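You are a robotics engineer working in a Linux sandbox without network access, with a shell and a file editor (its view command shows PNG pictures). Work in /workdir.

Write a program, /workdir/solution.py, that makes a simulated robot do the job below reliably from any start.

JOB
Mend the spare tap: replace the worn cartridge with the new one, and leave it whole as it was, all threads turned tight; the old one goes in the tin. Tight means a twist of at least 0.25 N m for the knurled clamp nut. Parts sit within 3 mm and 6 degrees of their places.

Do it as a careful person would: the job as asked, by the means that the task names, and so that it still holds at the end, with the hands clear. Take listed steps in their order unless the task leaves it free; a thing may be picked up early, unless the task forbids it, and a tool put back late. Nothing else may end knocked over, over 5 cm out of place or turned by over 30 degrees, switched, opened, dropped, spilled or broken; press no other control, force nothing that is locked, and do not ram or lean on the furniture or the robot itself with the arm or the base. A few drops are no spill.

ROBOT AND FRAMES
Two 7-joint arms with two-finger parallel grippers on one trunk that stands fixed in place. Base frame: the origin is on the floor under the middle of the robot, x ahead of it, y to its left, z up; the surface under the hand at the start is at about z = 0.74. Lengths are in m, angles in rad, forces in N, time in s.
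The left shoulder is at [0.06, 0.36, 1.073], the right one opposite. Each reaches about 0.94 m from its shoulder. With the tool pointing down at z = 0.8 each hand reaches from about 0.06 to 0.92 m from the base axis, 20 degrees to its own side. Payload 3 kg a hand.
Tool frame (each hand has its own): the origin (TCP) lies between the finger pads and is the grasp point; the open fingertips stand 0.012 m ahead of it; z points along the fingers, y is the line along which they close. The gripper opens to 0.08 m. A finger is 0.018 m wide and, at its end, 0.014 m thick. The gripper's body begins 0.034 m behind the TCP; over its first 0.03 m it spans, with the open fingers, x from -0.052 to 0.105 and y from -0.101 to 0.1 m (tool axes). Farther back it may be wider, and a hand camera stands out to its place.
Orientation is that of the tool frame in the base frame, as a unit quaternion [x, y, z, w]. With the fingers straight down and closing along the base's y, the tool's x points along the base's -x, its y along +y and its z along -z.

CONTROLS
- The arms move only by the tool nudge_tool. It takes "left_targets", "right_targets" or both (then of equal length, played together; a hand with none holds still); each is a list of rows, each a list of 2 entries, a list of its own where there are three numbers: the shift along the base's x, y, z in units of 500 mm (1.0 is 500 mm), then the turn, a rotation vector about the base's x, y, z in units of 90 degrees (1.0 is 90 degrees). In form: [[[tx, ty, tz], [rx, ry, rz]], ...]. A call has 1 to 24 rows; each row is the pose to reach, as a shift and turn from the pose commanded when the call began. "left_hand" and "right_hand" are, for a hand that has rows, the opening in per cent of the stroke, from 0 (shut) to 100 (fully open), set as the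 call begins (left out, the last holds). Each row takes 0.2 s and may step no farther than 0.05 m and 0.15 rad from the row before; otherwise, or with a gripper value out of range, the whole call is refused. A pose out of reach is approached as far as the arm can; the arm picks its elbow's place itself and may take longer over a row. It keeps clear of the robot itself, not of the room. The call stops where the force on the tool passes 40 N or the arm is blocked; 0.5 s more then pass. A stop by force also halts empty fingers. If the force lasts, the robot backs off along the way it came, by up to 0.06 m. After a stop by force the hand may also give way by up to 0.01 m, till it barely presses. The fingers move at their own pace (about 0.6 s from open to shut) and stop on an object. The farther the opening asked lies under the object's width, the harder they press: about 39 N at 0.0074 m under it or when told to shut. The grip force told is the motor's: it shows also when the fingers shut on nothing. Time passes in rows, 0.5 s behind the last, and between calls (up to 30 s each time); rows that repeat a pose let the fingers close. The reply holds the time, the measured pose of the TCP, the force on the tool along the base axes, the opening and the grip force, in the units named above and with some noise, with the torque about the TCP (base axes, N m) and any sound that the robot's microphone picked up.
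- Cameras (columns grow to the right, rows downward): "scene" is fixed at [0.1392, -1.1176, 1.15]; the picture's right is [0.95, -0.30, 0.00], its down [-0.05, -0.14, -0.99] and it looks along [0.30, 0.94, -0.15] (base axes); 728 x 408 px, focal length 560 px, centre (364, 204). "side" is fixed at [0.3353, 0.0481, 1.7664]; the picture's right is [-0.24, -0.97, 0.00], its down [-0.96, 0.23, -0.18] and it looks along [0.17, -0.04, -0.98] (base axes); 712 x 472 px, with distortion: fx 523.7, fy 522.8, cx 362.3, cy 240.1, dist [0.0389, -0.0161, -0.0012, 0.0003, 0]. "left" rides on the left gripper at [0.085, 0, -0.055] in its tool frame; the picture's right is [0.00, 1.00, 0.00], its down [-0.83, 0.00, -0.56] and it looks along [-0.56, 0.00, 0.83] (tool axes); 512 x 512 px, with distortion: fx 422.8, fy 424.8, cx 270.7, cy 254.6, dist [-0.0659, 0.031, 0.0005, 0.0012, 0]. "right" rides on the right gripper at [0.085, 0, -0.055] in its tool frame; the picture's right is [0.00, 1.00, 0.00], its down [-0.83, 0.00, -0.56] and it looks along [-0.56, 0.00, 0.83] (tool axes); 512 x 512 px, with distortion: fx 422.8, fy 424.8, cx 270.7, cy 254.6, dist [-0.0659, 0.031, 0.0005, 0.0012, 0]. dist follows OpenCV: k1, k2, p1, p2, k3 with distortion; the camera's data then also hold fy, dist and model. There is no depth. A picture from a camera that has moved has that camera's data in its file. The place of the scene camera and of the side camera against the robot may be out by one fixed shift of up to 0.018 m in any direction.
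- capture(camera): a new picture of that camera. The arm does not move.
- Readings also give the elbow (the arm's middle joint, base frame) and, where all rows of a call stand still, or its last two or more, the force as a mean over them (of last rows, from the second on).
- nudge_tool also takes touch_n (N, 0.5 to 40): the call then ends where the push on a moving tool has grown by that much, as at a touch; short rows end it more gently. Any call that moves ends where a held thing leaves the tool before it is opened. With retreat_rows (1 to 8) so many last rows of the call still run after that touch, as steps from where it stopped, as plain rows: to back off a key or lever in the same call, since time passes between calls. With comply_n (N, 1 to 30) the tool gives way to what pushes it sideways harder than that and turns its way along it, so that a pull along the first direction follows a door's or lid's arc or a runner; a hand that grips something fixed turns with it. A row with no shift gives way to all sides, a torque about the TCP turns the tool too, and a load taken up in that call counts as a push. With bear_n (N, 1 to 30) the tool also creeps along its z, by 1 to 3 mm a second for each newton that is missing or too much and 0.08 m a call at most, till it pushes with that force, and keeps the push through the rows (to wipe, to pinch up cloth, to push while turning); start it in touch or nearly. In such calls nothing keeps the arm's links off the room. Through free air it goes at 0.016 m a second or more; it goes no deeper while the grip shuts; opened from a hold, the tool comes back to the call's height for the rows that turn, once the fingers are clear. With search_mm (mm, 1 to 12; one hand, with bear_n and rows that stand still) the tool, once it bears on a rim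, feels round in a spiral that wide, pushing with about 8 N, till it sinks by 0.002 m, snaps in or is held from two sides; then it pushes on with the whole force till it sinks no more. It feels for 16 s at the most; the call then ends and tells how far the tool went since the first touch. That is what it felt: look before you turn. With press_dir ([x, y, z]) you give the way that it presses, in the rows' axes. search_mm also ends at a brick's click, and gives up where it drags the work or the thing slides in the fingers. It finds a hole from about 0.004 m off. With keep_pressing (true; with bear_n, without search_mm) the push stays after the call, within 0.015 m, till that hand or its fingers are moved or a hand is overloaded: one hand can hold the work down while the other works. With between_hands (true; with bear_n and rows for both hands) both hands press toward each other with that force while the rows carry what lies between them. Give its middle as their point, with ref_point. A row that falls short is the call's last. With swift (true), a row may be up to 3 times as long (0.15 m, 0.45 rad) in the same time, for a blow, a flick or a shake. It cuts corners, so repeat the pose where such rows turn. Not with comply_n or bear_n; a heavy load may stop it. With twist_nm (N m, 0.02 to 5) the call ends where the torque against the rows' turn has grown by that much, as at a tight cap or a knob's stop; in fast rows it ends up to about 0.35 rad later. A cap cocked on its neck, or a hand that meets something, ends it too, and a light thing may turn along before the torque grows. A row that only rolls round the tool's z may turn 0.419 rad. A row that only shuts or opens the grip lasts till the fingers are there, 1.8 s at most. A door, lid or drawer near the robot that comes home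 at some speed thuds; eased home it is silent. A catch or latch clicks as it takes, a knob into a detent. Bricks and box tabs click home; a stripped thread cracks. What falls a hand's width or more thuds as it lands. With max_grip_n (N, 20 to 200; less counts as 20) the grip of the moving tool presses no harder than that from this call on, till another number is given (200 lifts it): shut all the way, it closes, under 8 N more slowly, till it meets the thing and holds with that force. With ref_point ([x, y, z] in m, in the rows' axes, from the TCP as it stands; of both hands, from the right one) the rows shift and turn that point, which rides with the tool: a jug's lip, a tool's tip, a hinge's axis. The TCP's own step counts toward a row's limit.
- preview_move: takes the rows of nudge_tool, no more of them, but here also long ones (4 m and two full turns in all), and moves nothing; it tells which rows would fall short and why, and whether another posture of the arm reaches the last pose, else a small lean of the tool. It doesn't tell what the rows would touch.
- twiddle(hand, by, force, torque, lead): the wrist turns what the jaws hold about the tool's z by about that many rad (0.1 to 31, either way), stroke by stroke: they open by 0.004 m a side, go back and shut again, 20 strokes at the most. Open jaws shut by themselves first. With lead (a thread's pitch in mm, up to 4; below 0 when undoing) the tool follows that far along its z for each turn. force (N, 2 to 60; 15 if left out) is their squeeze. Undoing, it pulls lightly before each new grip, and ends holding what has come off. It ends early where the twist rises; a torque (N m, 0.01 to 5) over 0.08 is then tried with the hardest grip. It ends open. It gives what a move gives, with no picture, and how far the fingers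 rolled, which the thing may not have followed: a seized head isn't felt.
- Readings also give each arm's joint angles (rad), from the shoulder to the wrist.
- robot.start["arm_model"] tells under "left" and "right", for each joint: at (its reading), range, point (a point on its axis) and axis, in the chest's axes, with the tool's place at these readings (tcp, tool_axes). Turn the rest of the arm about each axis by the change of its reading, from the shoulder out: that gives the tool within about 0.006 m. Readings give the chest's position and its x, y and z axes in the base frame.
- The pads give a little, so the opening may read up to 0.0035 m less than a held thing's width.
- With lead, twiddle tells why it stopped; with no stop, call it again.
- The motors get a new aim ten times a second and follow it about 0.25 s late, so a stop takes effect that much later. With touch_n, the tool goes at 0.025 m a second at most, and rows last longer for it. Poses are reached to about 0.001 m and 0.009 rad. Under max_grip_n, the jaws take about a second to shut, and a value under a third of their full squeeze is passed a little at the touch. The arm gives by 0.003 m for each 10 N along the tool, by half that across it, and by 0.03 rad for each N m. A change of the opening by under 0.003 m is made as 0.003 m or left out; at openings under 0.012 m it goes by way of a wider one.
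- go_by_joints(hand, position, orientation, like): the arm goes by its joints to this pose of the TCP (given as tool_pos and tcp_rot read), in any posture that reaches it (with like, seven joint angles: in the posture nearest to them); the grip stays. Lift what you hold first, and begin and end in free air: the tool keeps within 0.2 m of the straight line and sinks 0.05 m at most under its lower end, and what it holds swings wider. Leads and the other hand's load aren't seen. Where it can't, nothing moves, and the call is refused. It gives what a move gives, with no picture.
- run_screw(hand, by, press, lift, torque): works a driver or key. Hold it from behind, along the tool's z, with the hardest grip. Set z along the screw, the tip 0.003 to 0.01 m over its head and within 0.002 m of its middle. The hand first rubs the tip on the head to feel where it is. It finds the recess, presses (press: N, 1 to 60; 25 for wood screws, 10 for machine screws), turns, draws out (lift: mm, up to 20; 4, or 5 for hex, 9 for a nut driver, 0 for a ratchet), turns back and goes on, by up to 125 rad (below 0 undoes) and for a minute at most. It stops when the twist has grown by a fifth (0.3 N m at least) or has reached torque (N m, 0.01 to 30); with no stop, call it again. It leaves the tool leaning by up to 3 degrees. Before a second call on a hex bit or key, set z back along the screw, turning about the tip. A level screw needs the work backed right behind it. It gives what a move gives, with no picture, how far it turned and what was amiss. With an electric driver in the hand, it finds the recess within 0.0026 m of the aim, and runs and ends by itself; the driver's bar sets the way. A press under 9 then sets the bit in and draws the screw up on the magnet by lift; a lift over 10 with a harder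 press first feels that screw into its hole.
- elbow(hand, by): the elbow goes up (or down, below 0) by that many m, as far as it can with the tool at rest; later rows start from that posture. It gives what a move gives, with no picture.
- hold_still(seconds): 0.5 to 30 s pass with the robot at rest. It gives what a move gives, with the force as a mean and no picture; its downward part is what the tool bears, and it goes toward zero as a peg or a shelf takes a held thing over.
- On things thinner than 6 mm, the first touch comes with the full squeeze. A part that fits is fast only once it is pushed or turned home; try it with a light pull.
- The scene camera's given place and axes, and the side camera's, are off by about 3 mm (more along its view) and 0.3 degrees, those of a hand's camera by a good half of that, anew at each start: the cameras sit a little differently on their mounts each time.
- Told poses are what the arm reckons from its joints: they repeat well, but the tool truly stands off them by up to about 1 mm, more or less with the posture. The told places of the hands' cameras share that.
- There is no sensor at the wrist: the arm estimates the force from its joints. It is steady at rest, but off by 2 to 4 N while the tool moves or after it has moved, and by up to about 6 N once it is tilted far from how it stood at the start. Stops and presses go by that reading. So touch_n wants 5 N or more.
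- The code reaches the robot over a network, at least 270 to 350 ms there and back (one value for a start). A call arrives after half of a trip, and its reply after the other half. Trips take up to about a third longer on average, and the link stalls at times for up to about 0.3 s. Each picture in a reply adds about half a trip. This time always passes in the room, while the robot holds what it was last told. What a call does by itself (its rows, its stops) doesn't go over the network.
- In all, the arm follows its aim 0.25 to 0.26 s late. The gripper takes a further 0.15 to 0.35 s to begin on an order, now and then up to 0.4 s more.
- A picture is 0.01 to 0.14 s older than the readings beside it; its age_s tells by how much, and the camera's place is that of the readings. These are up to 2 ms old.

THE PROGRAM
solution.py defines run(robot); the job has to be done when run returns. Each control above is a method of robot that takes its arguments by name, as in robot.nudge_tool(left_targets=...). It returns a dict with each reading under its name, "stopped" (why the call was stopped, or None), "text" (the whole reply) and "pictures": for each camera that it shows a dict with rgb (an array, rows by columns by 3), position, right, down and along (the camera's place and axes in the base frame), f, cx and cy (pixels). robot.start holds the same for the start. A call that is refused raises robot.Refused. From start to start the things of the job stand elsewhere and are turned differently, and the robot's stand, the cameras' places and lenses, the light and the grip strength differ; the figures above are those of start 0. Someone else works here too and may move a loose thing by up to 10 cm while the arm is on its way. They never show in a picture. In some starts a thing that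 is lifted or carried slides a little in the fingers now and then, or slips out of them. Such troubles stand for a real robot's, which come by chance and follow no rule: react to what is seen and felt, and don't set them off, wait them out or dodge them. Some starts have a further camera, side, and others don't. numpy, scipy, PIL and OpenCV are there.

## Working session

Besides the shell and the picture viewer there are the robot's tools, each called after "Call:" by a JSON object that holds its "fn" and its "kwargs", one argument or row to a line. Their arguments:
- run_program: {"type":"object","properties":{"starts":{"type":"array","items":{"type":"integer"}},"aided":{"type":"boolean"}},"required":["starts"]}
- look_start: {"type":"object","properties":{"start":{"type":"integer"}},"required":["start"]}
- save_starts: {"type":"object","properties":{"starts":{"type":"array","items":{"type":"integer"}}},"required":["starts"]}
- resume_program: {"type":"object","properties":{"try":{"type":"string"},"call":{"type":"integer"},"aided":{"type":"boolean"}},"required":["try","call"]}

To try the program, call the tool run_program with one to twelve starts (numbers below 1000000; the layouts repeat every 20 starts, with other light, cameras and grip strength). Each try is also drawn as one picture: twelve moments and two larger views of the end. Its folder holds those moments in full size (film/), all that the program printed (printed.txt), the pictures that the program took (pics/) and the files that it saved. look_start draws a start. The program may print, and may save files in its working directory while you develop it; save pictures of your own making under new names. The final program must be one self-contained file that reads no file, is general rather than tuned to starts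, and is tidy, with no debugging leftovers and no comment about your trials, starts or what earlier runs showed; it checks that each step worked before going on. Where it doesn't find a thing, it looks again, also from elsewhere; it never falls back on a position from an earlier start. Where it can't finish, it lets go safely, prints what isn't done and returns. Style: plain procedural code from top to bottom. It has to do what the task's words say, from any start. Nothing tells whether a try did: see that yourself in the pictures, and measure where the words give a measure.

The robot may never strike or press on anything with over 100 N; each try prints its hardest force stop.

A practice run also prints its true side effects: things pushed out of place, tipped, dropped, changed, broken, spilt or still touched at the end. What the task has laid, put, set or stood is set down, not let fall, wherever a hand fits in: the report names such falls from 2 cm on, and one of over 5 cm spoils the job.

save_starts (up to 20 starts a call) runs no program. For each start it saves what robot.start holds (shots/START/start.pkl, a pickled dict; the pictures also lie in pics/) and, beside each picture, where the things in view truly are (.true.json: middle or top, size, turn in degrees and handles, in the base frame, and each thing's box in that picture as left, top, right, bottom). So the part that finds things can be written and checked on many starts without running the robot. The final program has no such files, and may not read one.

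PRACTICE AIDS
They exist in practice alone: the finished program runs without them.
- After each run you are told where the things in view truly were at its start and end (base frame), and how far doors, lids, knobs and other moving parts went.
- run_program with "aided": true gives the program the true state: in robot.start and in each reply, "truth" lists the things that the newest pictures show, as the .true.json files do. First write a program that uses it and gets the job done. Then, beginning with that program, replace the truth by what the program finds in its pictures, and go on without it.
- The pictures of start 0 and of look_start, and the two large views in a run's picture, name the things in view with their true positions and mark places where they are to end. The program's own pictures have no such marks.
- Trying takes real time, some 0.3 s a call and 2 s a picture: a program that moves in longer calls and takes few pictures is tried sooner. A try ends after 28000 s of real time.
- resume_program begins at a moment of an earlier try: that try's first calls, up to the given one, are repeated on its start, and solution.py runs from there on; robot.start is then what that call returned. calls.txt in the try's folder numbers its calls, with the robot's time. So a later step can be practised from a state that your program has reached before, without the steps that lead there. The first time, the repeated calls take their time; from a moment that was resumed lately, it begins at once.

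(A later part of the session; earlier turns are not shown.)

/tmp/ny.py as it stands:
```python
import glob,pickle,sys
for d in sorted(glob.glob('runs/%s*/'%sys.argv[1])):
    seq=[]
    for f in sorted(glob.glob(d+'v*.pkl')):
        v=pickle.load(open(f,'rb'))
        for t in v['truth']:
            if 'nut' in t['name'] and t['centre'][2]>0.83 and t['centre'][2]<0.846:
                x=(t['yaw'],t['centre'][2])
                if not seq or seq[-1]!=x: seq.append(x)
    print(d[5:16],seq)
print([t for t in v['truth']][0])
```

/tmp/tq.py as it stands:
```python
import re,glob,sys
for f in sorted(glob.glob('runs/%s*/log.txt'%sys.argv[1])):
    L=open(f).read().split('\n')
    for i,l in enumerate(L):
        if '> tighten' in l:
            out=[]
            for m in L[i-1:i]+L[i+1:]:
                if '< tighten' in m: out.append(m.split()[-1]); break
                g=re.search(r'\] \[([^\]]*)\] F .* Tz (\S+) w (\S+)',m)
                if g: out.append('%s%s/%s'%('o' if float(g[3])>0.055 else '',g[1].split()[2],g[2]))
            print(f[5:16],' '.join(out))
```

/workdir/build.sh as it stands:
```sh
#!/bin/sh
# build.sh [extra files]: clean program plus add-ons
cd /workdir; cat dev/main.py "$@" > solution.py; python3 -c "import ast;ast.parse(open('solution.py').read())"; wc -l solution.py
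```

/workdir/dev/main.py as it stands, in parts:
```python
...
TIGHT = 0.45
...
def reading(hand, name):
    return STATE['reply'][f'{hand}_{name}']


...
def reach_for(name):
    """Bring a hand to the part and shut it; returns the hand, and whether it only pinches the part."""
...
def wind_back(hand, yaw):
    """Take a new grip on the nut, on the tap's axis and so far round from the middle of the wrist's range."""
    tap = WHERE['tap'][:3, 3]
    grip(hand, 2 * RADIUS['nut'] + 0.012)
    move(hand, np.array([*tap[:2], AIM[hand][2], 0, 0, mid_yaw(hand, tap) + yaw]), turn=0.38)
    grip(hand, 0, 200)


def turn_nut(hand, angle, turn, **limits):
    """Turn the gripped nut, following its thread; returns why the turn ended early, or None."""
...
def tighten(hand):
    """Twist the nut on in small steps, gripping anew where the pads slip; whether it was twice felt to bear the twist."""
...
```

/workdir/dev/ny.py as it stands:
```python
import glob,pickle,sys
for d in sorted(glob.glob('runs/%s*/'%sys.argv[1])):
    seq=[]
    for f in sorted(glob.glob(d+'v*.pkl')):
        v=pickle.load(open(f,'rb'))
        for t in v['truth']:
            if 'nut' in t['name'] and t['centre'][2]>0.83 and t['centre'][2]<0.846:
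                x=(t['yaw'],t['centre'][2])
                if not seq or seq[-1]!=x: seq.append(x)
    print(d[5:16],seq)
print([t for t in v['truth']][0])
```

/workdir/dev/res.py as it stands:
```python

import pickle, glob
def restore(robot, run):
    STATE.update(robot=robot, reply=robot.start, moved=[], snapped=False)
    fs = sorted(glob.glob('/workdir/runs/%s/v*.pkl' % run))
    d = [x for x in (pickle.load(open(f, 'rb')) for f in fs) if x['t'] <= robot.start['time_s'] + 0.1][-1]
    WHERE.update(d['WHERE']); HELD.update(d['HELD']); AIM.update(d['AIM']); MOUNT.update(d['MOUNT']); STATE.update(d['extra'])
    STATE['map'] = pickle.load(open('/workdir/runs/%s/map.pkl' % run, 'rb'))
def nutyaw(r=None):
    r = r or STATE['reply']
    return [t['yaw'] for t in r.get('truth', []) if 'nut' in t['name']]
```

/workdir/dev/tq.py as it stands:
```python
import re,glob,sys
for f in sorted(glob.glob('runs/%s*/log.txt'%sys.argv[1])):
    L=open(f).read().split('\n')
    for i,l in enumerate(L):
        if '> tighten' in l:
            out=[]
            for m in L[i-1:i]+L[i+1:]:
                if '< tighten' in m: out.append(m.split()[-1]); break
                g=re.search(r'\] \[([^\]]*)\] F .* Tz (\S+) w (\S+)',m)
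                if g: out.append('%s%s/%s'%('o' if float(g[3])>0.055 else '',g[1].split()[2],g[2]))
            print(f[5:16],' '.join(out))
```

Call:
{"fn": "run_program", "kwargs": {
  "starts": [50,51,52,53,54,55,56,57,58,59],
  "aided": true
}}

```text
start 50: the program ran to its end; ended at 974 s after 539 calls; force stops 0; side effects: none; picture: runs/035_start50/film.png
truly, at the start (base frame, m): new cartridge middle [0.495, 0.173, 0.776], turned 71.0 degrees; dome cover middle [0.483, 0.0, 0.842], turned -90.0 degrees; spare tap lever middle [0.45, 0.0, 0.876], turned -90.0 degrees; scrap tray top [0.548, -0.135, 0.744], turned -90.0 degrees; filter housing middle [0.573, 0.29, 0.798], turned -90.0 degrees; brown pizza box lid flap middle [0.635, -0.331, 0.741], turned to 0.0 degrees (shut 90.0, open 0.0); filter housing middle [0.573, 0.38, 0.798], turned -90.0 degrees; swivel spout middle [0.43, 0.282, 0.825], turned -90.0 degrees; tin middle [0.548, -0.135, 0.753], turned -90.0 degrees; brown pizza box lid middle [0.635, -0.443, 0.741], turned to 0.0 degrees (shut 90.0, open 0.0); brown pizza box left lid wing middle [0.529, -0.44, 0.741], turned to 0.0 degrees (shut 90.0, open 0.0); filter housing middle [0.573, 0.47, 0.798], turned -90.0 degrees; leaflet middle [0.759, 0.016, 0.873], turned -82.0 degrees; brown pizza box right lid wing middle [0.742, -0.44, 0.741], turned to 0.0 degrees (shut 90.0, open 0.0); leaflet middle [0.767, 0.51, 0.873], turned -90.0 degrees
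truly, at the end (base frame, m): new cartridge middle [0.483, 0.0, 0.841], turned 70.0 degrees; dome cover middle [0.483, 0.0, 0.842], turned -90.0 degrees; spare tap lever middle [0.45, 0.0, 0.876], turned -89.0 degrees; worn cartridge middle [0.55, -0.135, 0.78], turned -149.0 degrees; scrap tray top [0.55, -0.135, 0.744], turned -91.0 degrees; swivel spout middle [0.43, 0.282, 0.825], turned -90.0 degrees; centring ring middle [0.333, 0.372, 0.746], turned -90.0 degrees; centring ring middle [0.333, 0.45, 0.746], turned -90.0 degrees; filter housing middle [0.573, 0.38, 0.798], turned -90.0 degrees; centring ring middle [0.333, 0.294, 0.746], turned -90.0 degrees; filter housing middle [0.573, 0.47, 0.798], turned -90.0 degrees; filter base middle [0.453, 0.51, 0.763], turned -90.0 degrees; filter housing middle [0.573, 0.29, 0.798], turned -90.0 degrees; spout holder middle [0.448, 0.282, 0.751], turned -90.0 degrees; housing seal middle [0.333, 0.551, 0.743], turned -90.0 degrees; brown pizza box left lid wing middle [0.529, -0.44, 0.741], turned to 0.0 degrees (shut 90.0, open 0.0)
truly, parts that move: brown pizza box lid flap turns from 90 (shut) to 0 (open) degrees: 0 at the start, 0 to 0 on the way, 0 at the end; brown pizza box lid turns from 90 (shut) to 0 (open) degrees: 0 at the start, 0 to 0 on the way, 0 at the end; brown pizza box left lid wing turns from 90 (shut) to 0 (open) degrees: 0 at the start, 0 to 0 on the way, 0 at the end; brown pizza box right lid wing turns from 90 (shut) to 0 (open) degrees: 0 at the start, 0 to 0 on the way, 0 at the end; brown pizza box left back ear turns from 90 (shut) to 0 (open) degrees: 0 at the start, 0 to 0 on the way, 0 at the end; brown pizza box back wall turns from 90 (shut) to 0 (open) degrees: -0 at the start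, -0 to -0 on the way, -0 at the end
The tap is mended, and the worn cartridge is in the tin.

start 51: the program ran to its end; ended at 966 s after 606 calls; force stops 0; side effects: none; picture: runs/035_start51/film.png
truly, at the start (base frame, m): new cartridge middle [0.423, 0.196, 0.776], turned 10.0 degrees; dome cover middle [0.483, 0.1, 0.842], turned -90.0 degrees; spare tap lever middle [0.45, 0.1, 0.876], turned -90.0 degrees; scrap tray top [0.548, -0.035, 0.744], turned -90.0 degrees; swivel spout middle [0.431, 0.382, 0.825], turned -90.0 degrees; filter housing middle [0.573, 0.39, 0.798], turned -90.0 degrees; filter housing middle [0.573, 0.48, 0.798], turned -90.0 degrees; spout holder middle [0.448, 0.382, 0.751], turned -90.0 degrees; tin middle [0.548, -0.035, 0.753], turned -90.0 degrees; centring ring middle [0.333, 0.394, 0.746], turned -90.0 degrees; filter housing middle [0.573, 0.57, 0.798], turned -90.0 degrees
truly, at the end (base frame, m): new cartridge middle [0.483, 0.1, 0.841], turned 10.0 degrees; dome cover middle [0.483, 0.1, 0.842], turned -56.0 degrees; spare tap lever middle [0.45, 0.099, 0.876], turned -89.0 degrees; worn cartridge middle [0.548, -0.035, 0.78], turned -84.0 degrees; scrap tray top [0.548, -0.035, 0.744], turned -90.0 degrees; swivel spout middle [0.431, 0.382, 0.825], turned -90.0 degrees; centring ring middle [0.333, 0.394, 0.746], turned -90.0 degrees; centring ring middle [0.333, 0.472, 0.746], turned -90.0 degrees; spout holder middle [0.448, 0.382, 0.751], turned -90.0 degrees; filter housing middle [0.573, 0.39, 0.798], turned -90.0 degrees; filter housing middle [0.573, 0.48, 0.798], turned -90.0 degrees; brown pizza box left back ear middle [0.519, -0.46, 0.741], turned to 0.0 degrees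 (shut 90.0, open 0.0); brown pizza box left lid wing middle [0.528, -0.34, 0.741], turned to 0.0 degrees (shut 90.0, open 0.0); filter housing middle [0.573, 0.57, 0.798], turned -90.0 degrees; filter base middle [0.453, 0.61, 0.763], turned -90.0 degrees; brown pizza box left side middle [0.518, -0.582, 0.741], turned to 0.0 degrees (shut 90.0, open 0.0)
truly, parts that move: brown pizza box left lid wing turns from 90 (shut) to 0 (open) degrees: 0 at the start, 0 to 0 on the way, 0 at the end; brown pizza box lid flap turns from 90 (shut) to 0 (open) degrees: 0 at the start, 0 to 0 on the way, 0 at the end; brown pizza box left back ear turns from 90 (shut) to 0 (open) degrees: 0 at the start, 0 to 0 on the way, 0 at the end; brown pizza box left side turns from 90 (shut) to 0 (open) degrees: 0 at the start, 0 to 0 on the way, 0 at the end; brown pizza box lid turns from 90 (shut) to 0 (open) degrees: 0 at the start, 0 to 0 on the way, 0 at the end; brown pizza box back wall turns from 90 (shut) to 0 (open) degrees: -0 at the start, -0 to -0 on the way, -0 at the end; brown pizza box right lid wing turns from 90 (shut) to 0 (open) degrees: 0 at the start, 0 to 0 on the way, 0 at the end
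The tap is mended, and the worn cartridge is in the tin.

start 52: the program ran to its end; ended at 1060 s after 669 calls; force stops 0; side effects: none; picture: runs/035_start52/film.png
truly, at the start (base frame, m): new cartridge middle [0.554, 0.099, 0.776], turned -168.0 degrees; dome cover middle [0.583, 0.0, 0.842], turned -90.0 degrees; spare tap lever middle [0.55, 0.0, 0.876], turned -90.0 degrees; scrap tray top [0.648, -0.135, 0.744], turned -90.0 degrees; swivel spout middle [0.53, 0.282, 0.825], turned -90.0 degrees; filter housing middle [0.673, 0.29, 0.798], turned -90.0 degrees; filter housing middle [0.673, 0.38, 0.798], turned -90.0 degrees; spout holder middle [0.548, 0.282, 0.751], turned -90.0 degrees; filter housing middle [0.673, 0.47, 0.798], turned -90.0 degrees; centring ring middle [0.433, 0.294, 0.746], turned -90.0 degrees; centring ring middle [0.433, 0.372, 0.746], turned -90.0 degrees; brown pizza box left lid wing middle [0.629, -0.44, 0.741], turned to 0.0 degrees (shut 90.0, open 0.0); filter base middle [0.553, 0.51, 0.763], turned -90.0 degrees; brown pizza box lid flap middle [0.735, -0.331, 0.741], turned to 0.0 degrees (shut 90.0, open 0.0); centring ring middle [0.433, 0.45, 0.746], turned -90.0 degrees; tin middle [0.648, -0.135, 0.753], turned -90.0 degrees
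truly, at the end (base frame, m): new cartridge middle [0.583, 0.0, 0.841], turned -169.0 degrees; knurled clamp nut middle [0.583, 0.0, 0.839], turned 112.0 degrees; dome cover middle [0.583, 0.0, 0.842], turned -89.0 degrees; spare tap lever middle [0.55, 0.0, 0.876], turned -90.0 degrees; worn cartridge middle [0.648, -0.136, 0.78], turned -107.0 degrees; scrap tray top [0.648, -0.135, 0.744], turned -90.0 degrees; swivel spout middle [0.53, 0.282, 0.825], turned -90.0 degrees; centring ring middle [0.433, 0.372, 0.746], turned -90.0 degrees; centring ring middle [0.433, 0.45, 0.746], turned -90.0 degrees; centring ring middle [0.433, 0.294, 0.746], turned -90.0 degrees; housing seal middle [0.433, 0.551, 0.743], turned -90.0 degrees; filter base middle [0.553, 0.51, 0.763], turned -90.0 degrees; spout holder middle [0.548, 0.282, 0.751], turned -90.0 degrees; filter housing middle [0.673, 0.38, 0.798], turned -90.0 degrees; housing seal middle [0.433, 0.638, 0.743], turned -90.0 degrees; filter housing middle [0.673, 0.47, 0.798], turned -90.0 degrees
truly, parts that move: brown pizza box left lid wing turns from 90 (shut) to 0 (open) degrees: 0 at the start, 0 to 0 on the way, 0 at the end; brown pizza box lid flap turns from 90 (shut) to 0 (open) degrees: 0 at the start, 0 to 0 on the way, 0 at the end; brown pizza box lid turns from 90 (shut) to 0 (open) degrees: 0 at the start, 0 to 0 on the way, 0 at the end; brown pizza box left back ear turns from 90 (shut) to 0 (open) degrees: 0 at the start, 0 to 0 on the way, 0 at the end; brown pizza box right lid wing turns from 90 (shut) to 0 (open) degrees: 0 at the start, 0 to 0 on the way, 0 at the end
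The tap is mended, and the worn cartridge is in the tin.

start 53: the program ran to its end; ended at 882 s after 509 calls; force stops 0; side effects: none; picture: runs/035_start53/film.png
truly, at the start (base frame, m): new cartridge middle [0.589, 0.13, 0.776], turned -166.0 degrees; dome cover middle [0.483, 0.1, 0.842], turned -90.0 degrees; spare tap lever middle [0.45, 0.1, 0.876], turned -90.0 degrees; scrap tray top [0.548, -0.035, 0.744], turned -90.0 degrees; swivel spout middle [0.43, 0.382, 0.825], turned -90.0 degrees; filter housing middle [0.573, 0.39, 0.798], turned -90.0 degrees; brown pizza box lid flap middle [0.635, -0.231, 0.741], turned to 0.0 degrees (shut 90.0, open 0.0); filter housing middle [0.573, 0.48, 0.798], turned -90.0 degrees; spout holder middle [0.448, 0.382, 0.751], turned -90.0 degrees; brown pizza box lid middle [0.635, -0.343, 0.741], turned to 0.0 degrees (shut 90.0, open 0.0); tin middle [0.548, -0.035, 0.753], turned -90.0 degrees; leaflet middle [0.759, 0.095, 0.873], turned -96.0 degrees; brown pizza box right lid wing middle [0.742, -0.34, 0.741], turned to 0.0 degrees (shut 90.0, open 0.0); centring ring middle [0.333, 0.394, 0.746], turned -90.0 degrees; brown pizza box left lid wing middle [0.528, -0.34, 0.741], turned to 0.0 degrees (shut 90.0, open 0.0)
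truly, at the end (base frame, m): new cartridge middle [0.483, 0.1, 0.841], turned -113.0 degrees; dome cover middle [0.483, 0.1, 0.842], turned -90.0 degrees; spare tap lever middle [0.45, 0.1, 0.876], turned -89.0 degrees; worn cartridge middle [0.548, -0.036, 0.78], turned -83.0 degrees; scrap tray top [0.548, -0.035, 0.744], turned -90.0 degrees; swivel spout middle [0.43, 0.382, 0.825], turned -90.0 degrees; centring ring middle [0.333, 0.394, 0.746], turned -90.0 degrees; centring ring middle [0.333, 0.472, 0.746], turned -90.0 degrees; spout holder middle [0.448, 0.382, 0.751], turned -90.0 degrees; filter housing middle [0.573, 0.39, 0.798], turned -90.0 degrees; filter housing middle [0.573, 0.48, 0.798], turned -90.0 degrees; centring ring middle [0.333, 0.55, 0.746], turned -90.0 degrees; brown pizza box left back ear middle [0.519, -0.46, 0.741], turned to 0.0 degrees (shut 90.0, open 0.0); brown pizza box left lid wing middle [0.528, -0.34, 0.741], turned to 0.0 degrees (shut 90.0, open 0.0); filter housing middle [0.573, 0.57, 0.798], turned -90.0 degrees; filter base middle [0.453, 0.61, 0.763], turned -90.0 degrees
truly, parts that move: brown pizza box lid flap turns from 90 (shut) to 0 (open) degrees: 0 at the start, 0 to 0 on the way, 0 at the end; brown pizza box lid turns from 90 (shut) to 0 (open) degrees: 0 at the start, 0 to 0 on the way, 0 at the end; brown pizza box right lid wing turns from 90 (shut) to 0 (open) degrees: 0 at the start, 0 to 0 on the way, 0 at the end; brown pizza box left lid wing turns from 90 (shut) to 0 (open) degrees: 0 at the start, 0 to 0 on the way, 0 at the end; brown pizza box back wall turns from 90 (shut) to 0 (open) degrees: -0 at the start, -0 to -0 on the way, -0 at the end; brown pizza box left back ear turns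 from 90 (shut) to 0 (open) degrees: 0 at the start, 0 to 0 on the way, 0 at the end
The tap is mended, and the worn cartridge is in the tin.

start 54: the program ran to its end; ended at 805 s after 468 calls; force stops 0; side effects: none; picture: runs/035_start54/film.png
truly, at the start (base frame, m): new cartridge middle [0.705, -0.059, 0.776], turned -121.0 degrees; dome cover middle [0.583, -0.1, 0.842], turned -90.0 degrees; spare tap lever middle [0.55, -0.1, 0.876], turned -90.0 degrees; scrap tray top [0.479, -0.124, 0.744], turned -89.0 degrees; swivel spout middle [0.531, 0.182, 0.825], turned -90.0 degrees; filter housing middle [0.673, 0.19, 0.798], turned -90.0 degrees; filter housing middle [0.673, 0.28, 0.798], turned -90.0 degrees; spout holder middle [0.548, 0.182, 0.751], turned -90.0 degrees; centring ring middle [0.433, 0.194, 0.746], turned -90.0 degrees
truly, at the end (base frame, m): new cartridge middle [0.583, -0.1, 0.841], turned -121.0 degrees; knurled clamp nut middle [0.583, -0.1, 0.839], turned 78.0 degrees; dome cover middle [0.583, -0.1, 0.842], turned -90.0 degrees; spare tap lever middle [0.55, -0.1, 0.876], turned -91.0 degrees; worn cartridge middle [0.48, -0.124, 0.78], turned -94.0 degrees; scrap tray top [0.479, -0.124, 0.744], turned -89.0 degrees; centring ring middle [0.433, 0.35, 0.746], turned -90.0 degrees; centring ring middle [0.433, 0.272, 0.746], turned -90.0 degrees; filter base middle [0.553, 0.41, 0.763], turned -90.0 degrees; swivel spout middle [0.531, 0.182, 0.825], turned -90.0 degrees; centring ring middle [0.433, 0.194, 0.746], turned -90.0 degrees; filter housing middle [0.673, 0.37, 0.798], turned -90.0 degrees; filter housing middle [0.673, 0.28, 0.798], turned -90.0 degrees; carbon cartridge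 middle [0.673, 0.487, 0.795], turned -90.0 degrees; spout holder middle [0.548, 0.182, 0.751], turned -90.0 degrees; tin middle [0.479, -0.124, 0.753], turned -89.0 degrees
truly, parts that move: brown pizza box lid flap turns from 90 (shut) to 0 (open) degrees: 0 at the start, 0 to 0 on the way, 0 at the end; brown pizza box left lid wing turns from 90 (shut) to 0 (open) degrees: 0 at the start, 0 to 0 on the way, 0 at the end; brown pizza box lid turns from 90 (shut) to 0 (open) degrees: 0 at the start, 0 to 0 on the way, 0 at the end; brown pizza box right lid wing turns from 90 (shut) to 0 (open) degrees: 0 at the start, 0 to 0 on the way, 0 at the end
The tap is mended, and the worn cartridge is in the tin.

start 55: the program ran to its end; ended at 798 s after 486 calls; force stops 0; side effects: none; picture: runs/035_start55/film.png
truly, at the start (base frame, m): new cartridge middle [0.53, -0.001, 0.776], turned -33.0 degrees; dome cover middle [0.583, -0.1, 0.842], turned -90.0 degrees; spare tap lever middle [0.55, -0.1, 0.876], turned -90.0 degrees; scrap tray top [0.648, -0.235, 0.744], turned -90.0 degrees; swivel spout middle [0.531, 0.182, 0.825], turned -90.0 degrees; filter housing middle [0.673, 0.19, 0.798], turned -90.0 degrees; filter housing middle [0.673, 0.28, 0.798], turned -90.0 degrees; filter housing middle [0.673, 0.37, 0.798], turned -90.0 degrees; tin middle [0.648, -0.235, 0.753], turned -90.0 degrees; spout holder middle [0.548, 0.182, 0.751], turned -90.0 degrees; leaflet middle [0.827, -0.032, 0.873], turned -91.0 degrees; brown pizza box lid flap middle [0.735, -0.431, 0.741], turned to 0.0 degrees (shut 90.0, open 0.0); centring ring middle [0.433, 0.194, 0.746], turned -90.0 degrees; brown pizza box left lid wing middle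 [0.628, -0.54, 0.741], turned to 0.0 degrees (shut 90.0, open 0.0); centring ring middle [0.433, 0.272, 0.746], turned -90.0 degrees
truly, at the end (base frame, m): new cartridge middle [0.583, -0.1, 0.841], turned -34.0 degrees; dome cover middle [0.583, -0.1, 0.842], turned -89.0 degrees; spare tap lever middle [0.55, -0.1, 0.876], turned -90.0 degrees; worn cartridge middle [0.648, -0.234, 0.78], turned -98.0 degrees; scrap tray top [0.648, -0.235, 0.744], turned -90.0 degrees; centring ring middle [0.433, 0.35, 0.746], turned -90.0 degrees; housing seal middle [0.433, 0.451, 0.743], turned -90.0 degrees; centring ring middle [0.433, 0.272, 0.746], turned -90.0 degrees; housing seal middle [0.433, 0.538, 0.743], turned -90.0 degrees; filter base middle [0.553, 0.41, 0.763], turned -90.0 degrees; swivel spout middle [0.531, 0.182, 0.825], turned -90.0 degrees; centring ring middle [0.433, 0.194, 0.746], turned -90.0 degrees; housing seal middle [0.433, 0.625, 0.743], turned -90.0 degrees; filter housing middle [0.673, 0.37, 0.798], turned -90.0 degrees; filter housing middle [0.673, 0.28, 0.798], turned -90.0 degrees; carbon cartridge middle [0.673, 0.487, 0.795], turned -90.0 degrees
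truly, parts that move: brown pizza box lid flap turns from 90 (shut) to 0 (open) degrees: 0 at the start, 0 to 0 on the way, 0 at the end; brown pizza box left lid wing turns from 90 (shut) to 0 (open) degrees: 0 at the start, 0 to 0 on the way, 0 at the end; brown pizza box lid turns from 90 (shut) to 0 (open) degrees: 0 at the start, 0 to 0 on the way, 0 at the end; brown pizza box right lid wing turns from 90 (shut) to 0 (open) degrees: 0 at the start, 0 to 0 on the way, 0 at the end
The tap is mended, and the worn cartridge is in the tin.

start 56: the program ran to its end; ended at 824 s after 501 calls; force stops 0; side effects: none; picture: runs/035_start56/film.png
truly, at the start (base frame, m): new cartridge middle [0.53, 0.227, 0.776], turned -164.0 degrees; dome cover middle [0.483, 0.05, 0.842], turned -90.0 degrees; spare tap lever middle [0.45, 0.05, 0.876], turned -90.0 degrees; scrap tray top [0.548, -0.085, 0.744], turned -90.0 degrees; swivel spout middle [0.43, 0.332, 0.825], turned -90.0 degrees; filter housing middle [0.573, 0.34, 0.798], turned -90.0 degrees; tin middle [0.548, -0.085, 0.753], turned -90.0 degrees; filter housing middle [0.573, 0.43, 0.798], turned -90.0 degrees; leaflet middle [0.747, 0.106, 0.873], turned -87.0 degrees; brown pizza box lid flap middle [0.635, -0.281, 0.741], turned to 0.0 degrees (shut 90.0, open 0.0); filter housing middle [0.573, 0.52, 0.798], turned -90.0 degrees; spout holder middle [0.448, 0.332, 0.751], turned -90.0 degrees
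truly, at the end (base frame, m): new cartridge middle [0.483, 0.05, 0.841], turned -165.0 degrees; dome cover middle [0.483, 0.05, 0.842], turned -90.0 degrees; spare tap lever middle [0.45, 0.05, 0.876], turned -90.0 degrees; worn cartridge middle [0.547, -0.085, 0.78], turned -124.0 degrees; scrap tray top [0.548, -0.085, 0.744], turned -90.0 degrees; swivel spout middle [0.43, 0.332, 0.825], turned -90.0 degrees; centring ring middle [0.333, 0.422, 0.746], turned -90.0 degrees; centring ring middle [0.333, 0.344, 0.746], turned -90.0 degrees; filter housing middle [0.573, 0.43, 0.798], turned -90.0 degrees; centring ring middle [0.333, 0.5, 0.746], turned -90.0 degrees; filter housing middle [0.573, 0.34, 0.798], turned -90.0 degrees; spout holder middle [0.448, 0.332, 0.751], turned -90.0 degrees; filter housing middle [0.573, 0.52, 0.798], turned -90.0 degrees; filter base middle [0.453, 0.56, 0.763], turned -90.0 degrees; brown pizza box left lid wing middle [0.528, -0.39, 0.741], turned to 0.0 degrees (shut 90.0, open 0.0); brown pizza box left back ear middle [0.519, -0.51, 0.741], turned to 0.0 degrees (shut 90.0, open 0.0)
truly, parts that move: brown pizza box lid flap turns from 90 (shut) to 0 (open) degrees: 0 at the start, 0 to 0 on the way, 0 at the end; brown pizza box left lid wing turns from 90 (shut) to 0 (open) degrees: 0 at the start, 0 to 0 on the way, 0 at the end; brown pizza box lid turns from 90 (shut) to 0 (open) degrees: 0 at the start, 0 to 0 on the way, 0 at the end; brown pizza box left side turns from 90 (shut) to 0 (open) degrees: 0 at the start, 0 to 0 on the way, 0 at the end; brown pizza box back wall turns from 90 (shut) to 0 (open) degrees: -0 at the start, -0 to -0 on the way, -0 at the end; brown pizza box left back ear turns from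 90 (shut) to 0 (open) degrees: 0 at the start, 0 to 0 on the way, 0 at the end; brown pizza box right lid wing turns from 90 (shut) to 0 (open) degrees: 0 at the start, 0 to 0 on the way, 0 at the end
The tap is mended, and the worn cartridge is in the tin.

start 57: the program ran to its end; ended at 727 s after 382 calls; force stops 0; side effects: none; picture: runs/035_start57/film.png
truly, at the start (base frame, m): new cartridge middle [0.536, 0.112, 0.776], turned -82.0 degrees; dome cover middle [0.483, 0.0, 0.842], turned -90.0 degrees; spare tap lever middle [0.45, 0.0, 0.876], turned -90.0 degrees; scrap tray top [0.548, -0.135, 0.744], turned -90.0 degrees; swivel spout middle [0.431, 0.282, 0.825], turned -90.0 degrees; filter housing middle [0.573, 0.29, 0.798], turned -90.0 degrees; tin middle [0.548, -0.135, 0.753], turned -90.0 degrees; filter housing middle [0.573, 0.38, 0.798], turned -90.0 degrees; brown pizza box lid flap middle [0.635, -0.331, 0.741], turned to 0.0 degrees (shut 90.0, open 0.0); filter housing middle [0.573, 0.47, 0.798], turned -90.0 degrees; spout holder middle [0.448, 0.282, 0.751], turned -90.0 degrees; brown pizza box left lid wing middle [0.528, -0.44, 0.741], turned to 0.0 degrees (shut 90.0, open 0.0)
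truly, at the end (base frame, m): new cartridge middle [0.483, 0.0, 0.841], turned -81.0 degrees; knurled clamp nut middle [0.483, 0.0, 0.839], turned 178.0 degrees; dome cover middle [0.483, 0.0, 0.842], turned -90.0 degrees; spare tap lever middle [0.45, 0.0, 0.876], turned -90.0 degrees; worn cartridge middle [0.547, -0.137, 0.78], turned -114.0 degrees; scrap tray top [0.548, -0.135, 0.744], turned -90.0 degrees; swivel spout middle [0.431, 0.282, 0.825], turned -90.0 degrees; filter housing middle [0.573, 0.38, 0.798], turned -90.0 degrees; centring ring middle [0.333, 0.294, 0.746], turned -90.0 degrees; filter base middle [0.453, 0.51, 0.763], turned -90.0 degrees; filter housing middle [0.573, 0.29, 0.798], turned -90.0 degrees; spout holder middle [0.448, 0.282, 0.751], turned -90.0 degrees; brown pizza box left lid wing middle [0.528, -0.44, 0.741], turned to 0.0 degrees (shut 90.0, open 0.0); brown pizza box left back ear middle [0.519, -0.56, 0.741], turned to 0.0 degrees (shut 90.0, open 0.0); brown pizza box lid middle [0.635, -0.443, 0.741], turned to 0.0 degrees (shut 90.0, open 0.0); brown pizza box lid flap middle [0.635, -0.331, 0.741], turned to 0.0 degrees (shut 90.0, open 0.0)
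truly, parts that move: brown pizza box lid flap turns from 90 (shut) to 0 (open) degrees: 0 at the start, 0 to 0 on the way, 0 at the end; brown pizza box left lid wing turns from 90 (shut) to 0 (open) degrees: 0 at the start, 0 to 0 on the way, 0 at the end; brown pizza box left back ear turns from 90 (shut) to 0 (open) degrees: 0 at the start, 0 to 0 on the way, 0 at the end; brown pizza box lid turns from 90 (shut) to 0 (open) degrees: 0 at the start, 0 to 0 on the way, 0 at the end
The tap is mended, and the worn cartridge is in the tin.

start 58: the program ran to its end; ended at 1012 s after 624 calls; force stops 0; side effects: none; picture: runs/035_start58/film.png
truly, at the start (base frame, m): new cartridge middle [0.641, 0.29, 0.776], turned 159.0 degrees; dome cover middle [0.583, 0.1, 0.842], turned -90.0 degrees; spare tap lever middle [0.55, 0.1, 0.876], turned -90.0 degrees; scrap tray top [0.503, 0.242, 0.744], turned -135.0 degrees; swivel spout middle [0.53, 0.382, 0.825], turned -90.0 degrees; filter housing middle [0.673, 0.39, 0.798], turned -90.0 degrees; centring ring middle [0.433, 0.394, 0.746], turned -90.0 degrees; filter housing middle [0.673, 0.48, 0.798], turned -90.0 degrees; centring ring middle [0.433, 0.472, 0.746], turned -90.0 degrees; spout holder middle [0.548, 0.382, 0.751], turned -90.0 degrees; centring ring middle [0.433, 0.55, 0.746], turned -90.0 degrees; filter housing middle [0.673, 0.57, 0.798], turned -90.0 degrees; tin middle [0.503, 0.242, 0.753], turned -135.0 degrees; brown pizza box lid flap middle [0.735, -0.231, 0.741], turned to 0.0 degrees (shut 90.0, open 0.0); brown pizza box left lid wing middle [0.628, -0.34, 0.741], turned to 0.0 degrees (shut 90.0, open 0.0); filter base middle [0.553, 0.61, 0.763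], turned -90.0 degrees
truly, at the end (base frame, m): new cartridge middle [0.583, 0.1, 0.841], turned 156.0 degrees; dome cover middle [0.583, 0.1, 0.842], turned -90.0 degrees; spare tap lever middle [0.55, 0.1, 0.876], turned -89.0 degrees; worn cartridge middle [0.503, 0.242, 0.78], turned -107.0 degrees; scrap tray top [0.503, 0.242, 0.744], turned -135.0 degrees; swivel spout middle [0.53, 0.382, 0.825], turned -90.0 degrees; centring ring middle [0.433, 0.394, 0.746], turned -90.0 degrees; centring ring middle [0.433, 0.472, 0.746], turned -90.0 degrees; centring ring middle [0.433, 0.55, 0.746], turned -90.0 degrees; spout holder middle [0.548, 0.382, 0.751], turned -90.0 degrees; tin middle [0.503, 0.242, 0.753], turned -135.0 degrees; filter housing middle [0.673, 0.39, 0.798], turned -90.0 degrees; filter housing middle [0.673, 0.48, 0.798], turned -90.0 degrees; brown pizza box left back ear middle [0.619, -0.46, 0.741], turned to 0.0 degrees (shut 90.0, open 0.0); filter base middle [0.553, 0.61, 0.763], turned -90.0 degrees; brown pizza box left lid wing middle [0.628, -0.34, 0.741], turned to 0.0 degrees (shut 90.0, open 0.0)
truly, parts that move: brown pizza box lid flap turns from 90 (shut) to 0 (open) degrees: 0 at the start, 0 to 0 on the way, 0 at the end; brown pizza box left lid wing turns from 90 (shut) to 0 (open) degrees: 0 at the start, 0 to 0 on the way, 0 at the end; brown pizza box left back ear turns from 90 (shut) to 0 (open) degrees: 0 at the start, 0 to 0 on the way, 0 at the end; brown pizza box lid turns from 90 (shut) to 0 (open) degrees: 0 at the start, 0 to 0 on the way, 0 at the end; brown pizza box right lid wing turns from 90 (shut) to 0 (open) degrees: 0 at the start, 0 to 0 on the way, 0 at the end
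The tap is mended, and the worn cartridge is in the tin.

start 59: the program ran to its end; ended at 625 s after 345 calls; force stops 0; side effects: none; picture: runs/035_start59/film.png
truly, at the start (base frame, m): new cartridge middle [0.55, 0.168, 0.776], turned 146.0 degrees; dome cover middle [0.483, 0.0, 0.842], turned -90.0 degrees; spare tap lever middle [0.45, 0.0, 0.876], turned -90.0 degrees; scrap tray top [0.548, -0.135, 0.744], turned -90.0 degrees; filter housing middle [0.573, 0.29, 0.798], turned -90.0 degrees; filter housing middle [0.573, 0.38, 0.798], turned -90.0 degrees; swivel spout middle [0.431, 0.282, 0.825], turned -90.0 degrees; leaflet middle [0.778, 0.009, 0.873], turned -104.0 degrees; brown pizza box lid flap middle [0.635, -0.331, 0.741], turned to 0.0 degrees (shut 90.0, open 0.0); filter housing middle [0.573, 0.47, 0.798], turned -90.0 degrees; leaflet middle [0.767, 0.51, 0.873], turned -90.0 degrees; tin middle [0.548, -0.135, 0.753], turned -90.0 degrees; brown pizza box lid middle [0.635, -0.443, 0.741], turned to 0.0 degrees (shut 90.0, open 0.0); spout holder middle [0.448, 0.282, 0.751], turned -90.0 degrees; brown pizza box left lid wing middle [0.528, -0.44, 0.741], turned to 0.0 degrees (shut 90.0, open 0.0)
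truly, at the end (base frame, m): new cartridge middle [0.483, 0.0, 0.841], turned 146.0 degrees; dome cover middle [0.483, 0.0, 0.842], turned -90.0 degrees; spare tap lever middle [0.45, 0.0, 0.876], turned -90.0 degrees; worn cartridge middle [0.548, -0.136, 0.78], turned -75.0 degrees; scrap tray top [0.548, -0.135, 0.744], turned -90.0 degrees; swivel spout middle [0.431, 0.282, 0.825], turned -90.0 degrees; centring ring middle [0.333, 0.372, 0.746], turned -90.0 degrees; centring ring middle [0.333, 0.45, 0.746], turned -90.0 degrees; filter housing middle [0.573, 0.38, 0.798], turned -90.0 degrees; centring ring middle [0.333, 0.294, 0.746], turned -90.0 degrees; filter base middle [0.453, 0.51, 0.763], turned -90.0 degrees; filter housing middle [0.573, 0.29, 0.798], turned -90.0 degrees; spout holder middle [0.448, 0.282, 0.751], turned -90.0 degrees; housing seal middle [0.333, 0.551, 0.743], turned -90.0 degrees; brown pizza box left lid wing middle [0.528, -0.44, 0.741], turned to 0.0 degrees (shut 90.0, open 0.0); brown pizza box left back ear middle [0.519, -0.56, 0.741], turned to 0.0 degrees (shut 90.0, open 0.0)
truly, parts that move: brown pizza box lid flap turns from 90 (shut) to 0 (open) degrees: 0 at the start, 0 to 0 on the way, 0 at the end; brown pizza box lid turns from 90 (shut) to 0 (open) degrees: 0 at the start, 0 to 0 on the way, 0 at the end; brown pizza box left lid wing turns from 90 (shut) to 0 (open) degrees: 0 at the start, 0 to 0 on the way, 0 at the end; brown pizza box left back ear turns from 90 (shut) to 0 (open) degrees: 0 at the start, 0 to 0 on the way, 0 at the end; brown pizza box right lid wing turns from 90 (shut) to 0 (open) degrees: 0 at the start, 0 to 0 on the way, 0 at the end; brown pizza box back wall turns from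 90 (shut) to 0 (open) degrees: -0 at the start, -0 to -0 on the way, -0 at the end
The tap is mended, and the worn cartridge is in the tin.
```

```bash
cd /workdir; python3 dev/ny.py 035 | head -10 | cut -c1-250; python3 dev/tq.py 035 | sed -E 's/ [^ o]+\// /g' | cut -c1-150 | head -50; for s in 50 51 52 53 54 58; do echo $s $(grep -cE '> clamp' runs/035_start$s/log.txt) $(grep -cE '> screw_on' runs/035_start$s/log.txt) $(grep -cE '> pinch_to' runs/035_start$s/log.txt) $(grep -E '> recover' runs/035_start$s/log.txt | awk '{print $3}'); done
```

```text
035_start50 [(-90.0, 0.839), (-11.0, 0.844), (-33.0, 0.839)]
035_start51 [(-90.0, 0.839), (-92.0, 0.845), (-92.0, 0.844), (-113.0, 0.839)]
035_start52 [(-90.0, 0.839), (135.0, 0.844), (111.0, 0.839), (-148.0, 0.839), (112.0, 0.839)]
035_start53 [(-90.0, 0.839), (-97.0, 0.844), (-117.0, 0.839)]
035_start54 [(-90.0, 0.839), (99.0, 0.844), (78.0, 0.839)]
035_start55 [(-90.0, 0.839), (-136.0, 0.844), (-157.0, 0.839)]
035_start56 [(-90.0, 0.839), (-121.0, 0.844), (-142.0, 0.839)]
035_start57 [(-90.0, 0.839), (-161.0, 0.844), (178.0, 0.839)]
035_start58 [(-90.0, 0.839), (167.0, 0.844), (146.0, 0.839)]
035_start59 [(-90.0, 0.839), (154.0, 0.844), (132.0, 0.839)]
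035_start50 -0.44 o0.8/0.06 o1.2/-0.05 0.2 0.11 0.28 0.27 0.66 0.92 o2./0.05 o2./0.05 o0.7/0.06 -0.31 0.36 0.06 0.09 0.38 0.9 0.75 o2.4/-0.16 True
035_start51 0.1 o0.7/0.44 o0.7/0.27 0.16 0.58 0.51 0.6 0.76 0.88 o1.4/0.26 o1.4/0.26 o0.9/0.26 0.08 0.31 0.56 0.3 0.38 0.45 0.79 0.96 o0.7/0.17 True
035_start52 -0.59 o0.9/-0.21 o1.5/0.09 0.06 0.35 0.44 0.0 0.71 0.71 0.78 o0.7/-0.11 o0.7/-0.1 o1.1/0.09 -0.14 0.41 0.3 0.34 -0.06 0.25 0.66 1.03 o0.6/
035_start52 0.15 o0.3/0.13 o0.2/-0.06 0.19 0.49 0.58 0.42 0.54 0.74 0.97 o0.4/-0.23 o0.4/-0.25 o0.6/-0.21 -0.49 0.33 0.12 0.32 0.08 0.82 1.07 o0.4/0.0
035_start53 -0.21 o0.1/0.0 o0.5/0.17 0.19 0.63 0.67 0.59 0.27 0.4 0.36 0.72 1.02 o0.2/0.08 o0./0.09 o0.2/-0.03 0.1 0.72 0.44 0.4 0.44 0.53 0.18 0.24 0
035_start54 -0.09 o0.4/0.24 o1./0.12 0.46 0.52 0.54 0.35 0.1 0.07 0.39 0.65 0.83 o0.3/0.18 o0.3/0.16 o0.5/0.16 0.4 0.64 0.36 0.34 0.47 0.24 0.25 -0.08
035_start55 -0.11 o0.5/0.13 o0.9/0.17 -0.06 0.59 0.75 0.44 0.97 0.94 o0.4/0.13 o0.4/0.14 o0.6/0.16 -0.12 0.35 0.32 0.56 0.77 0.72 o0.2/0.17 True
035_start56 -0.51 o1./0.04 o1.4/0.11 0.11 0.46 0.41 0.24 0.36 0.22 0.23 0.34 0.68 0.63 0.56 0.55 0.46 0.49 o1./0.01 o1./0.01 o1./0.09 0.02 0.29 0.19 0
035_start57 -0.29 o0.6/-0.07 o1.1/0.12 0.11 0.38 0.35 0.75 0.7 o1.5/-0.06 o1.5/-0.06 o0.6/0.05 0.05 0.48 0.36 0.2 0.81 0.97 o0.7/0.13 True
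035_start58 -0.24 o0.7/0.01 o0.8/0.08 0.05 0.29 0.73 0.9 o0.7/0.17 o0.7/0.17 o0.7/0.11 -0.08 0.09 0.27 0.63 0.74 0.64 0.62 0.33 0.4 0.29 0.18 0.19 0.2
035_start59 -0.24 o0.5/-0.06 o0.7/0.18 0.46 0.8 0.89 o1.6/0.1 o1.6/0.09 o0.6/0.11 0.14 0.64 0.92 o1.8/0.05 True
50 1 1 4 nut
51 1 1 4
52 1 2 8
53 1 1 4
54 1 1 2
58 1 1 6
```

```bash
cd /workdir; T=$(grep '> lay_aside nut' runs/035_start53/log.txt | sed 's/.*t=//'); awk -v t=$T '$2>t-2 && $2<t+2' runs/035_start53/calls.txt; cat > /tmp/t2.py <<'EOF'
def run(robot):
    restore(robot, '035_start53')
    hand = reach_for('nut')[0]
    def steps(tag, a, n):
        out = []
        for i in range(n):
            turn_nut(hand, a, abs(a)); out.append('%d:%.2f' % (nutyaw()[0], reading(hand, 'ft_torque')[2]))
        print(tag, ' '.join(out))
    for i in range(4):
        wind_back(hand, 0)
        steps('undo', 0.025, 20)
        turn_nut(hand, -0.6, 0.08, twist_nm=TIGHT)
        print(tighten(hand))
EOF
cat dev/main.py dev/res.py /tmp/t2.py > solution.py
```

```text
80 141.7 s nudge_tool
81 142.1 s capture
82 143.3 s preview_move
```

Call:
{"fn": "resume_program", "kwargs": {
  "try": "035_start53",
  "call": 81,
  "aided": true
}}

```text
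start 53: the program ran to its end; ended at 376 s after 192 calls; force stops 0; side effects: none; picture: runs/036_start53/film.png
truly, at the start (base frame, m): new cartridge middle [0.589, 0.13, 0.776], turned -166.0 degrees; dome cover middle [0.483, 0.1, 0.842], turned -90.0 degrees; spare tap lever middle [0.45, 0.1, 0.876], turned -90.0 degrees; scrap tray top [0.548, -0.035, 0.744], turned -90.0 degrees; swivel spout middle [0.43, 0.382, 0.825], turned -90.0 degrees; filter housing middle [0.573, 0.39, 0.798], turned -90.0 degrees; brown pizza box lid flap middle [0.635, -0.231, 0.741], turned to 0.0 degrees (shut 90.0, open 0.0); filter housing middle [0.573, 0.48, 0.798], turned -90.0 degrees; spout holder middle [0.448, 0.382, 0.751], turned -90.0 degrees; brown pizza box lid middle [0.635, -0.343, 0.741], turned to 0.0 degrees (shut 90.0, open 0.0); tin middle [0.548, -0.035, 0.753], turned -90.0 degrees; leaflet middle [0.759, 0.095, 0.873], turned -96.0 degrees; brown pizza box right lid wing middle [0.742, -0.34, 0.741], turned to 0.0 degrees (shut 90.0, open 0.0); centring ring middle [0.333, 0.394, 0.746], turned -90.0 degrees; brown pizza box left lid wing middle [0.528, -0.34, 0.741], turned to 0.0 degrees (shut 90.0, open 0.0)
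truly, at the end (base frame, m): new cartridge middle [0.589, 0.13, 0.776], turned -166.0 degrees; knurled clamp nut middle [0.483, 0.1, 0.839], turned -104.0 degrees; dome cover middle [0.353, 0.131, 0.759], turned 172.0 degrees; spare tap lever middle [0.379, 0.264, 0.753], turned -134.0 degrees; worn cartridge middle [0.483, 0.1, 0.841], turned -90.0 degrees; scrap tray top [0.548, -0.035, 0.744], turned -90.0 degrees; tin middle [0.548, -0.035, 0.753], turned -90.0 degrees; leaflet middle [0.759, 0.095, 0.873], turned -96.0 degrees; swivel spout middle [0.43, 0.382, 0.825], turned -90.0 degrees; spout holder middle [0.448, 0.382, 0.751], turned -90.0 degrees; filter housing middle [0.573, 0.39, 0.798], turned -90.0 degrees; centring ring middle [0.333, 0.394, 0.746], turned -90.0 degrees; brown pizza box left back ear middle [0.519, -0.46, 0.741], turned to 0.0 degrees (shut 90.0, open 0.0); brown pizza box lid flap middle [0.635, -0.231, 0.741], turned to 0.0 degrees (shut 90.0, open 0.0); brown pizza box left lid wing middle [0.528, -0.34, 0.741], turned to 0.0 degrees (shut 90.0, open 0.0); filter housing middle [0.573, 0.48, 0.798], turned -90.0 degrees
truly, parts that move: brown pizza box lid flap turns from 90 (shut) to 0 (open) degrees: 0 at the start, 0 to 0 on the way, 0 at the end; brown pizza box lid turns from 90 (shut) to 0 (open) degrees: 0 at the start, 0 to 0 on the way, 0 at the end; brown pizza box right lid wing turns from 90 (shut) to 0 (open) degrees: 0 at the start, 0 to 0 on the way, 0 at the end; brown pizza box left lid wing turns from 90 (shut) to 0 (open) degrees: 0 at the start, 0 to 0 on the way, 0 at the end; brown pizza box back wall turns from 90 (shut) to 0 (open) degrees: -0 at the start, -0 to -0 on the way, -0 at the end; brown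 pizza box left back ear turns from 90 (shut) to 0 (open) degrees: 0 at the start, 0 to 0 on the way, 0 at the end
undo -88:-0.02 -87:-0.02 -86:-0.01 -84:0.07 -83:0.04 -81:-0.01 -80:-0.01 -78:0.08 -77:0.03 -75:0.03 -74:0.18 -73:0.16 -71:0.07 -70:-0.09 -68:-0.01 -67:-0.04 -65:-0.03 -64:-0.04 -63:0.06 -61:0.06
True
undo -104:-0.57 -104:-0.48 -104:-0.35 -104:-0.37 -104:-0.36 -103:-0.44 -103:-0.33 -103:-0.31 -103:-0.31 -103:-0.30 -103:-0.05 -103:-0.07 -103:-0.02 -103:-0.22 -103:-0.63 -102:-0.53 -101:-0.47 -100:-0.42 -98:-0.36 -96:-0.18
True
undo -104:-0.58 -104:-0.47 -104:-0.43 -104:-0.40 -104:-0.16 -103:-0.28 -103:-0.14 -103:-0.16 -103:-0.14 -103:-0.14 -103:-0.18 -103:-0.12 -103:-0.05 -103:-0.39 -103:-0.62 -102:-0.47 -101:-0.45 -99:-0.28 -97:-0.45 -96:-0.22
True
undo -104:-0.75 -104:-0.62 -104:-0.58 -104:-0.55 -104:-0.36 -103:-0.44 -103:-0.26 -103:-0.24 -103:-0.27 -103:-0.24 -103:-0.06 -103:-0.10 -103:-0.11 -103:-0.53 -103:-0.63 -102:-0.62 -101:-0.47 -99:-0.29 -98:-0.35 -96:-0.34
True
```

```bash
cd /workdir
cp dev/main.py dev/main_035.py; ./build.sh; python3 -m pyflakes solution.py 2>/dev/null
```

```text
1507 solution.py
```

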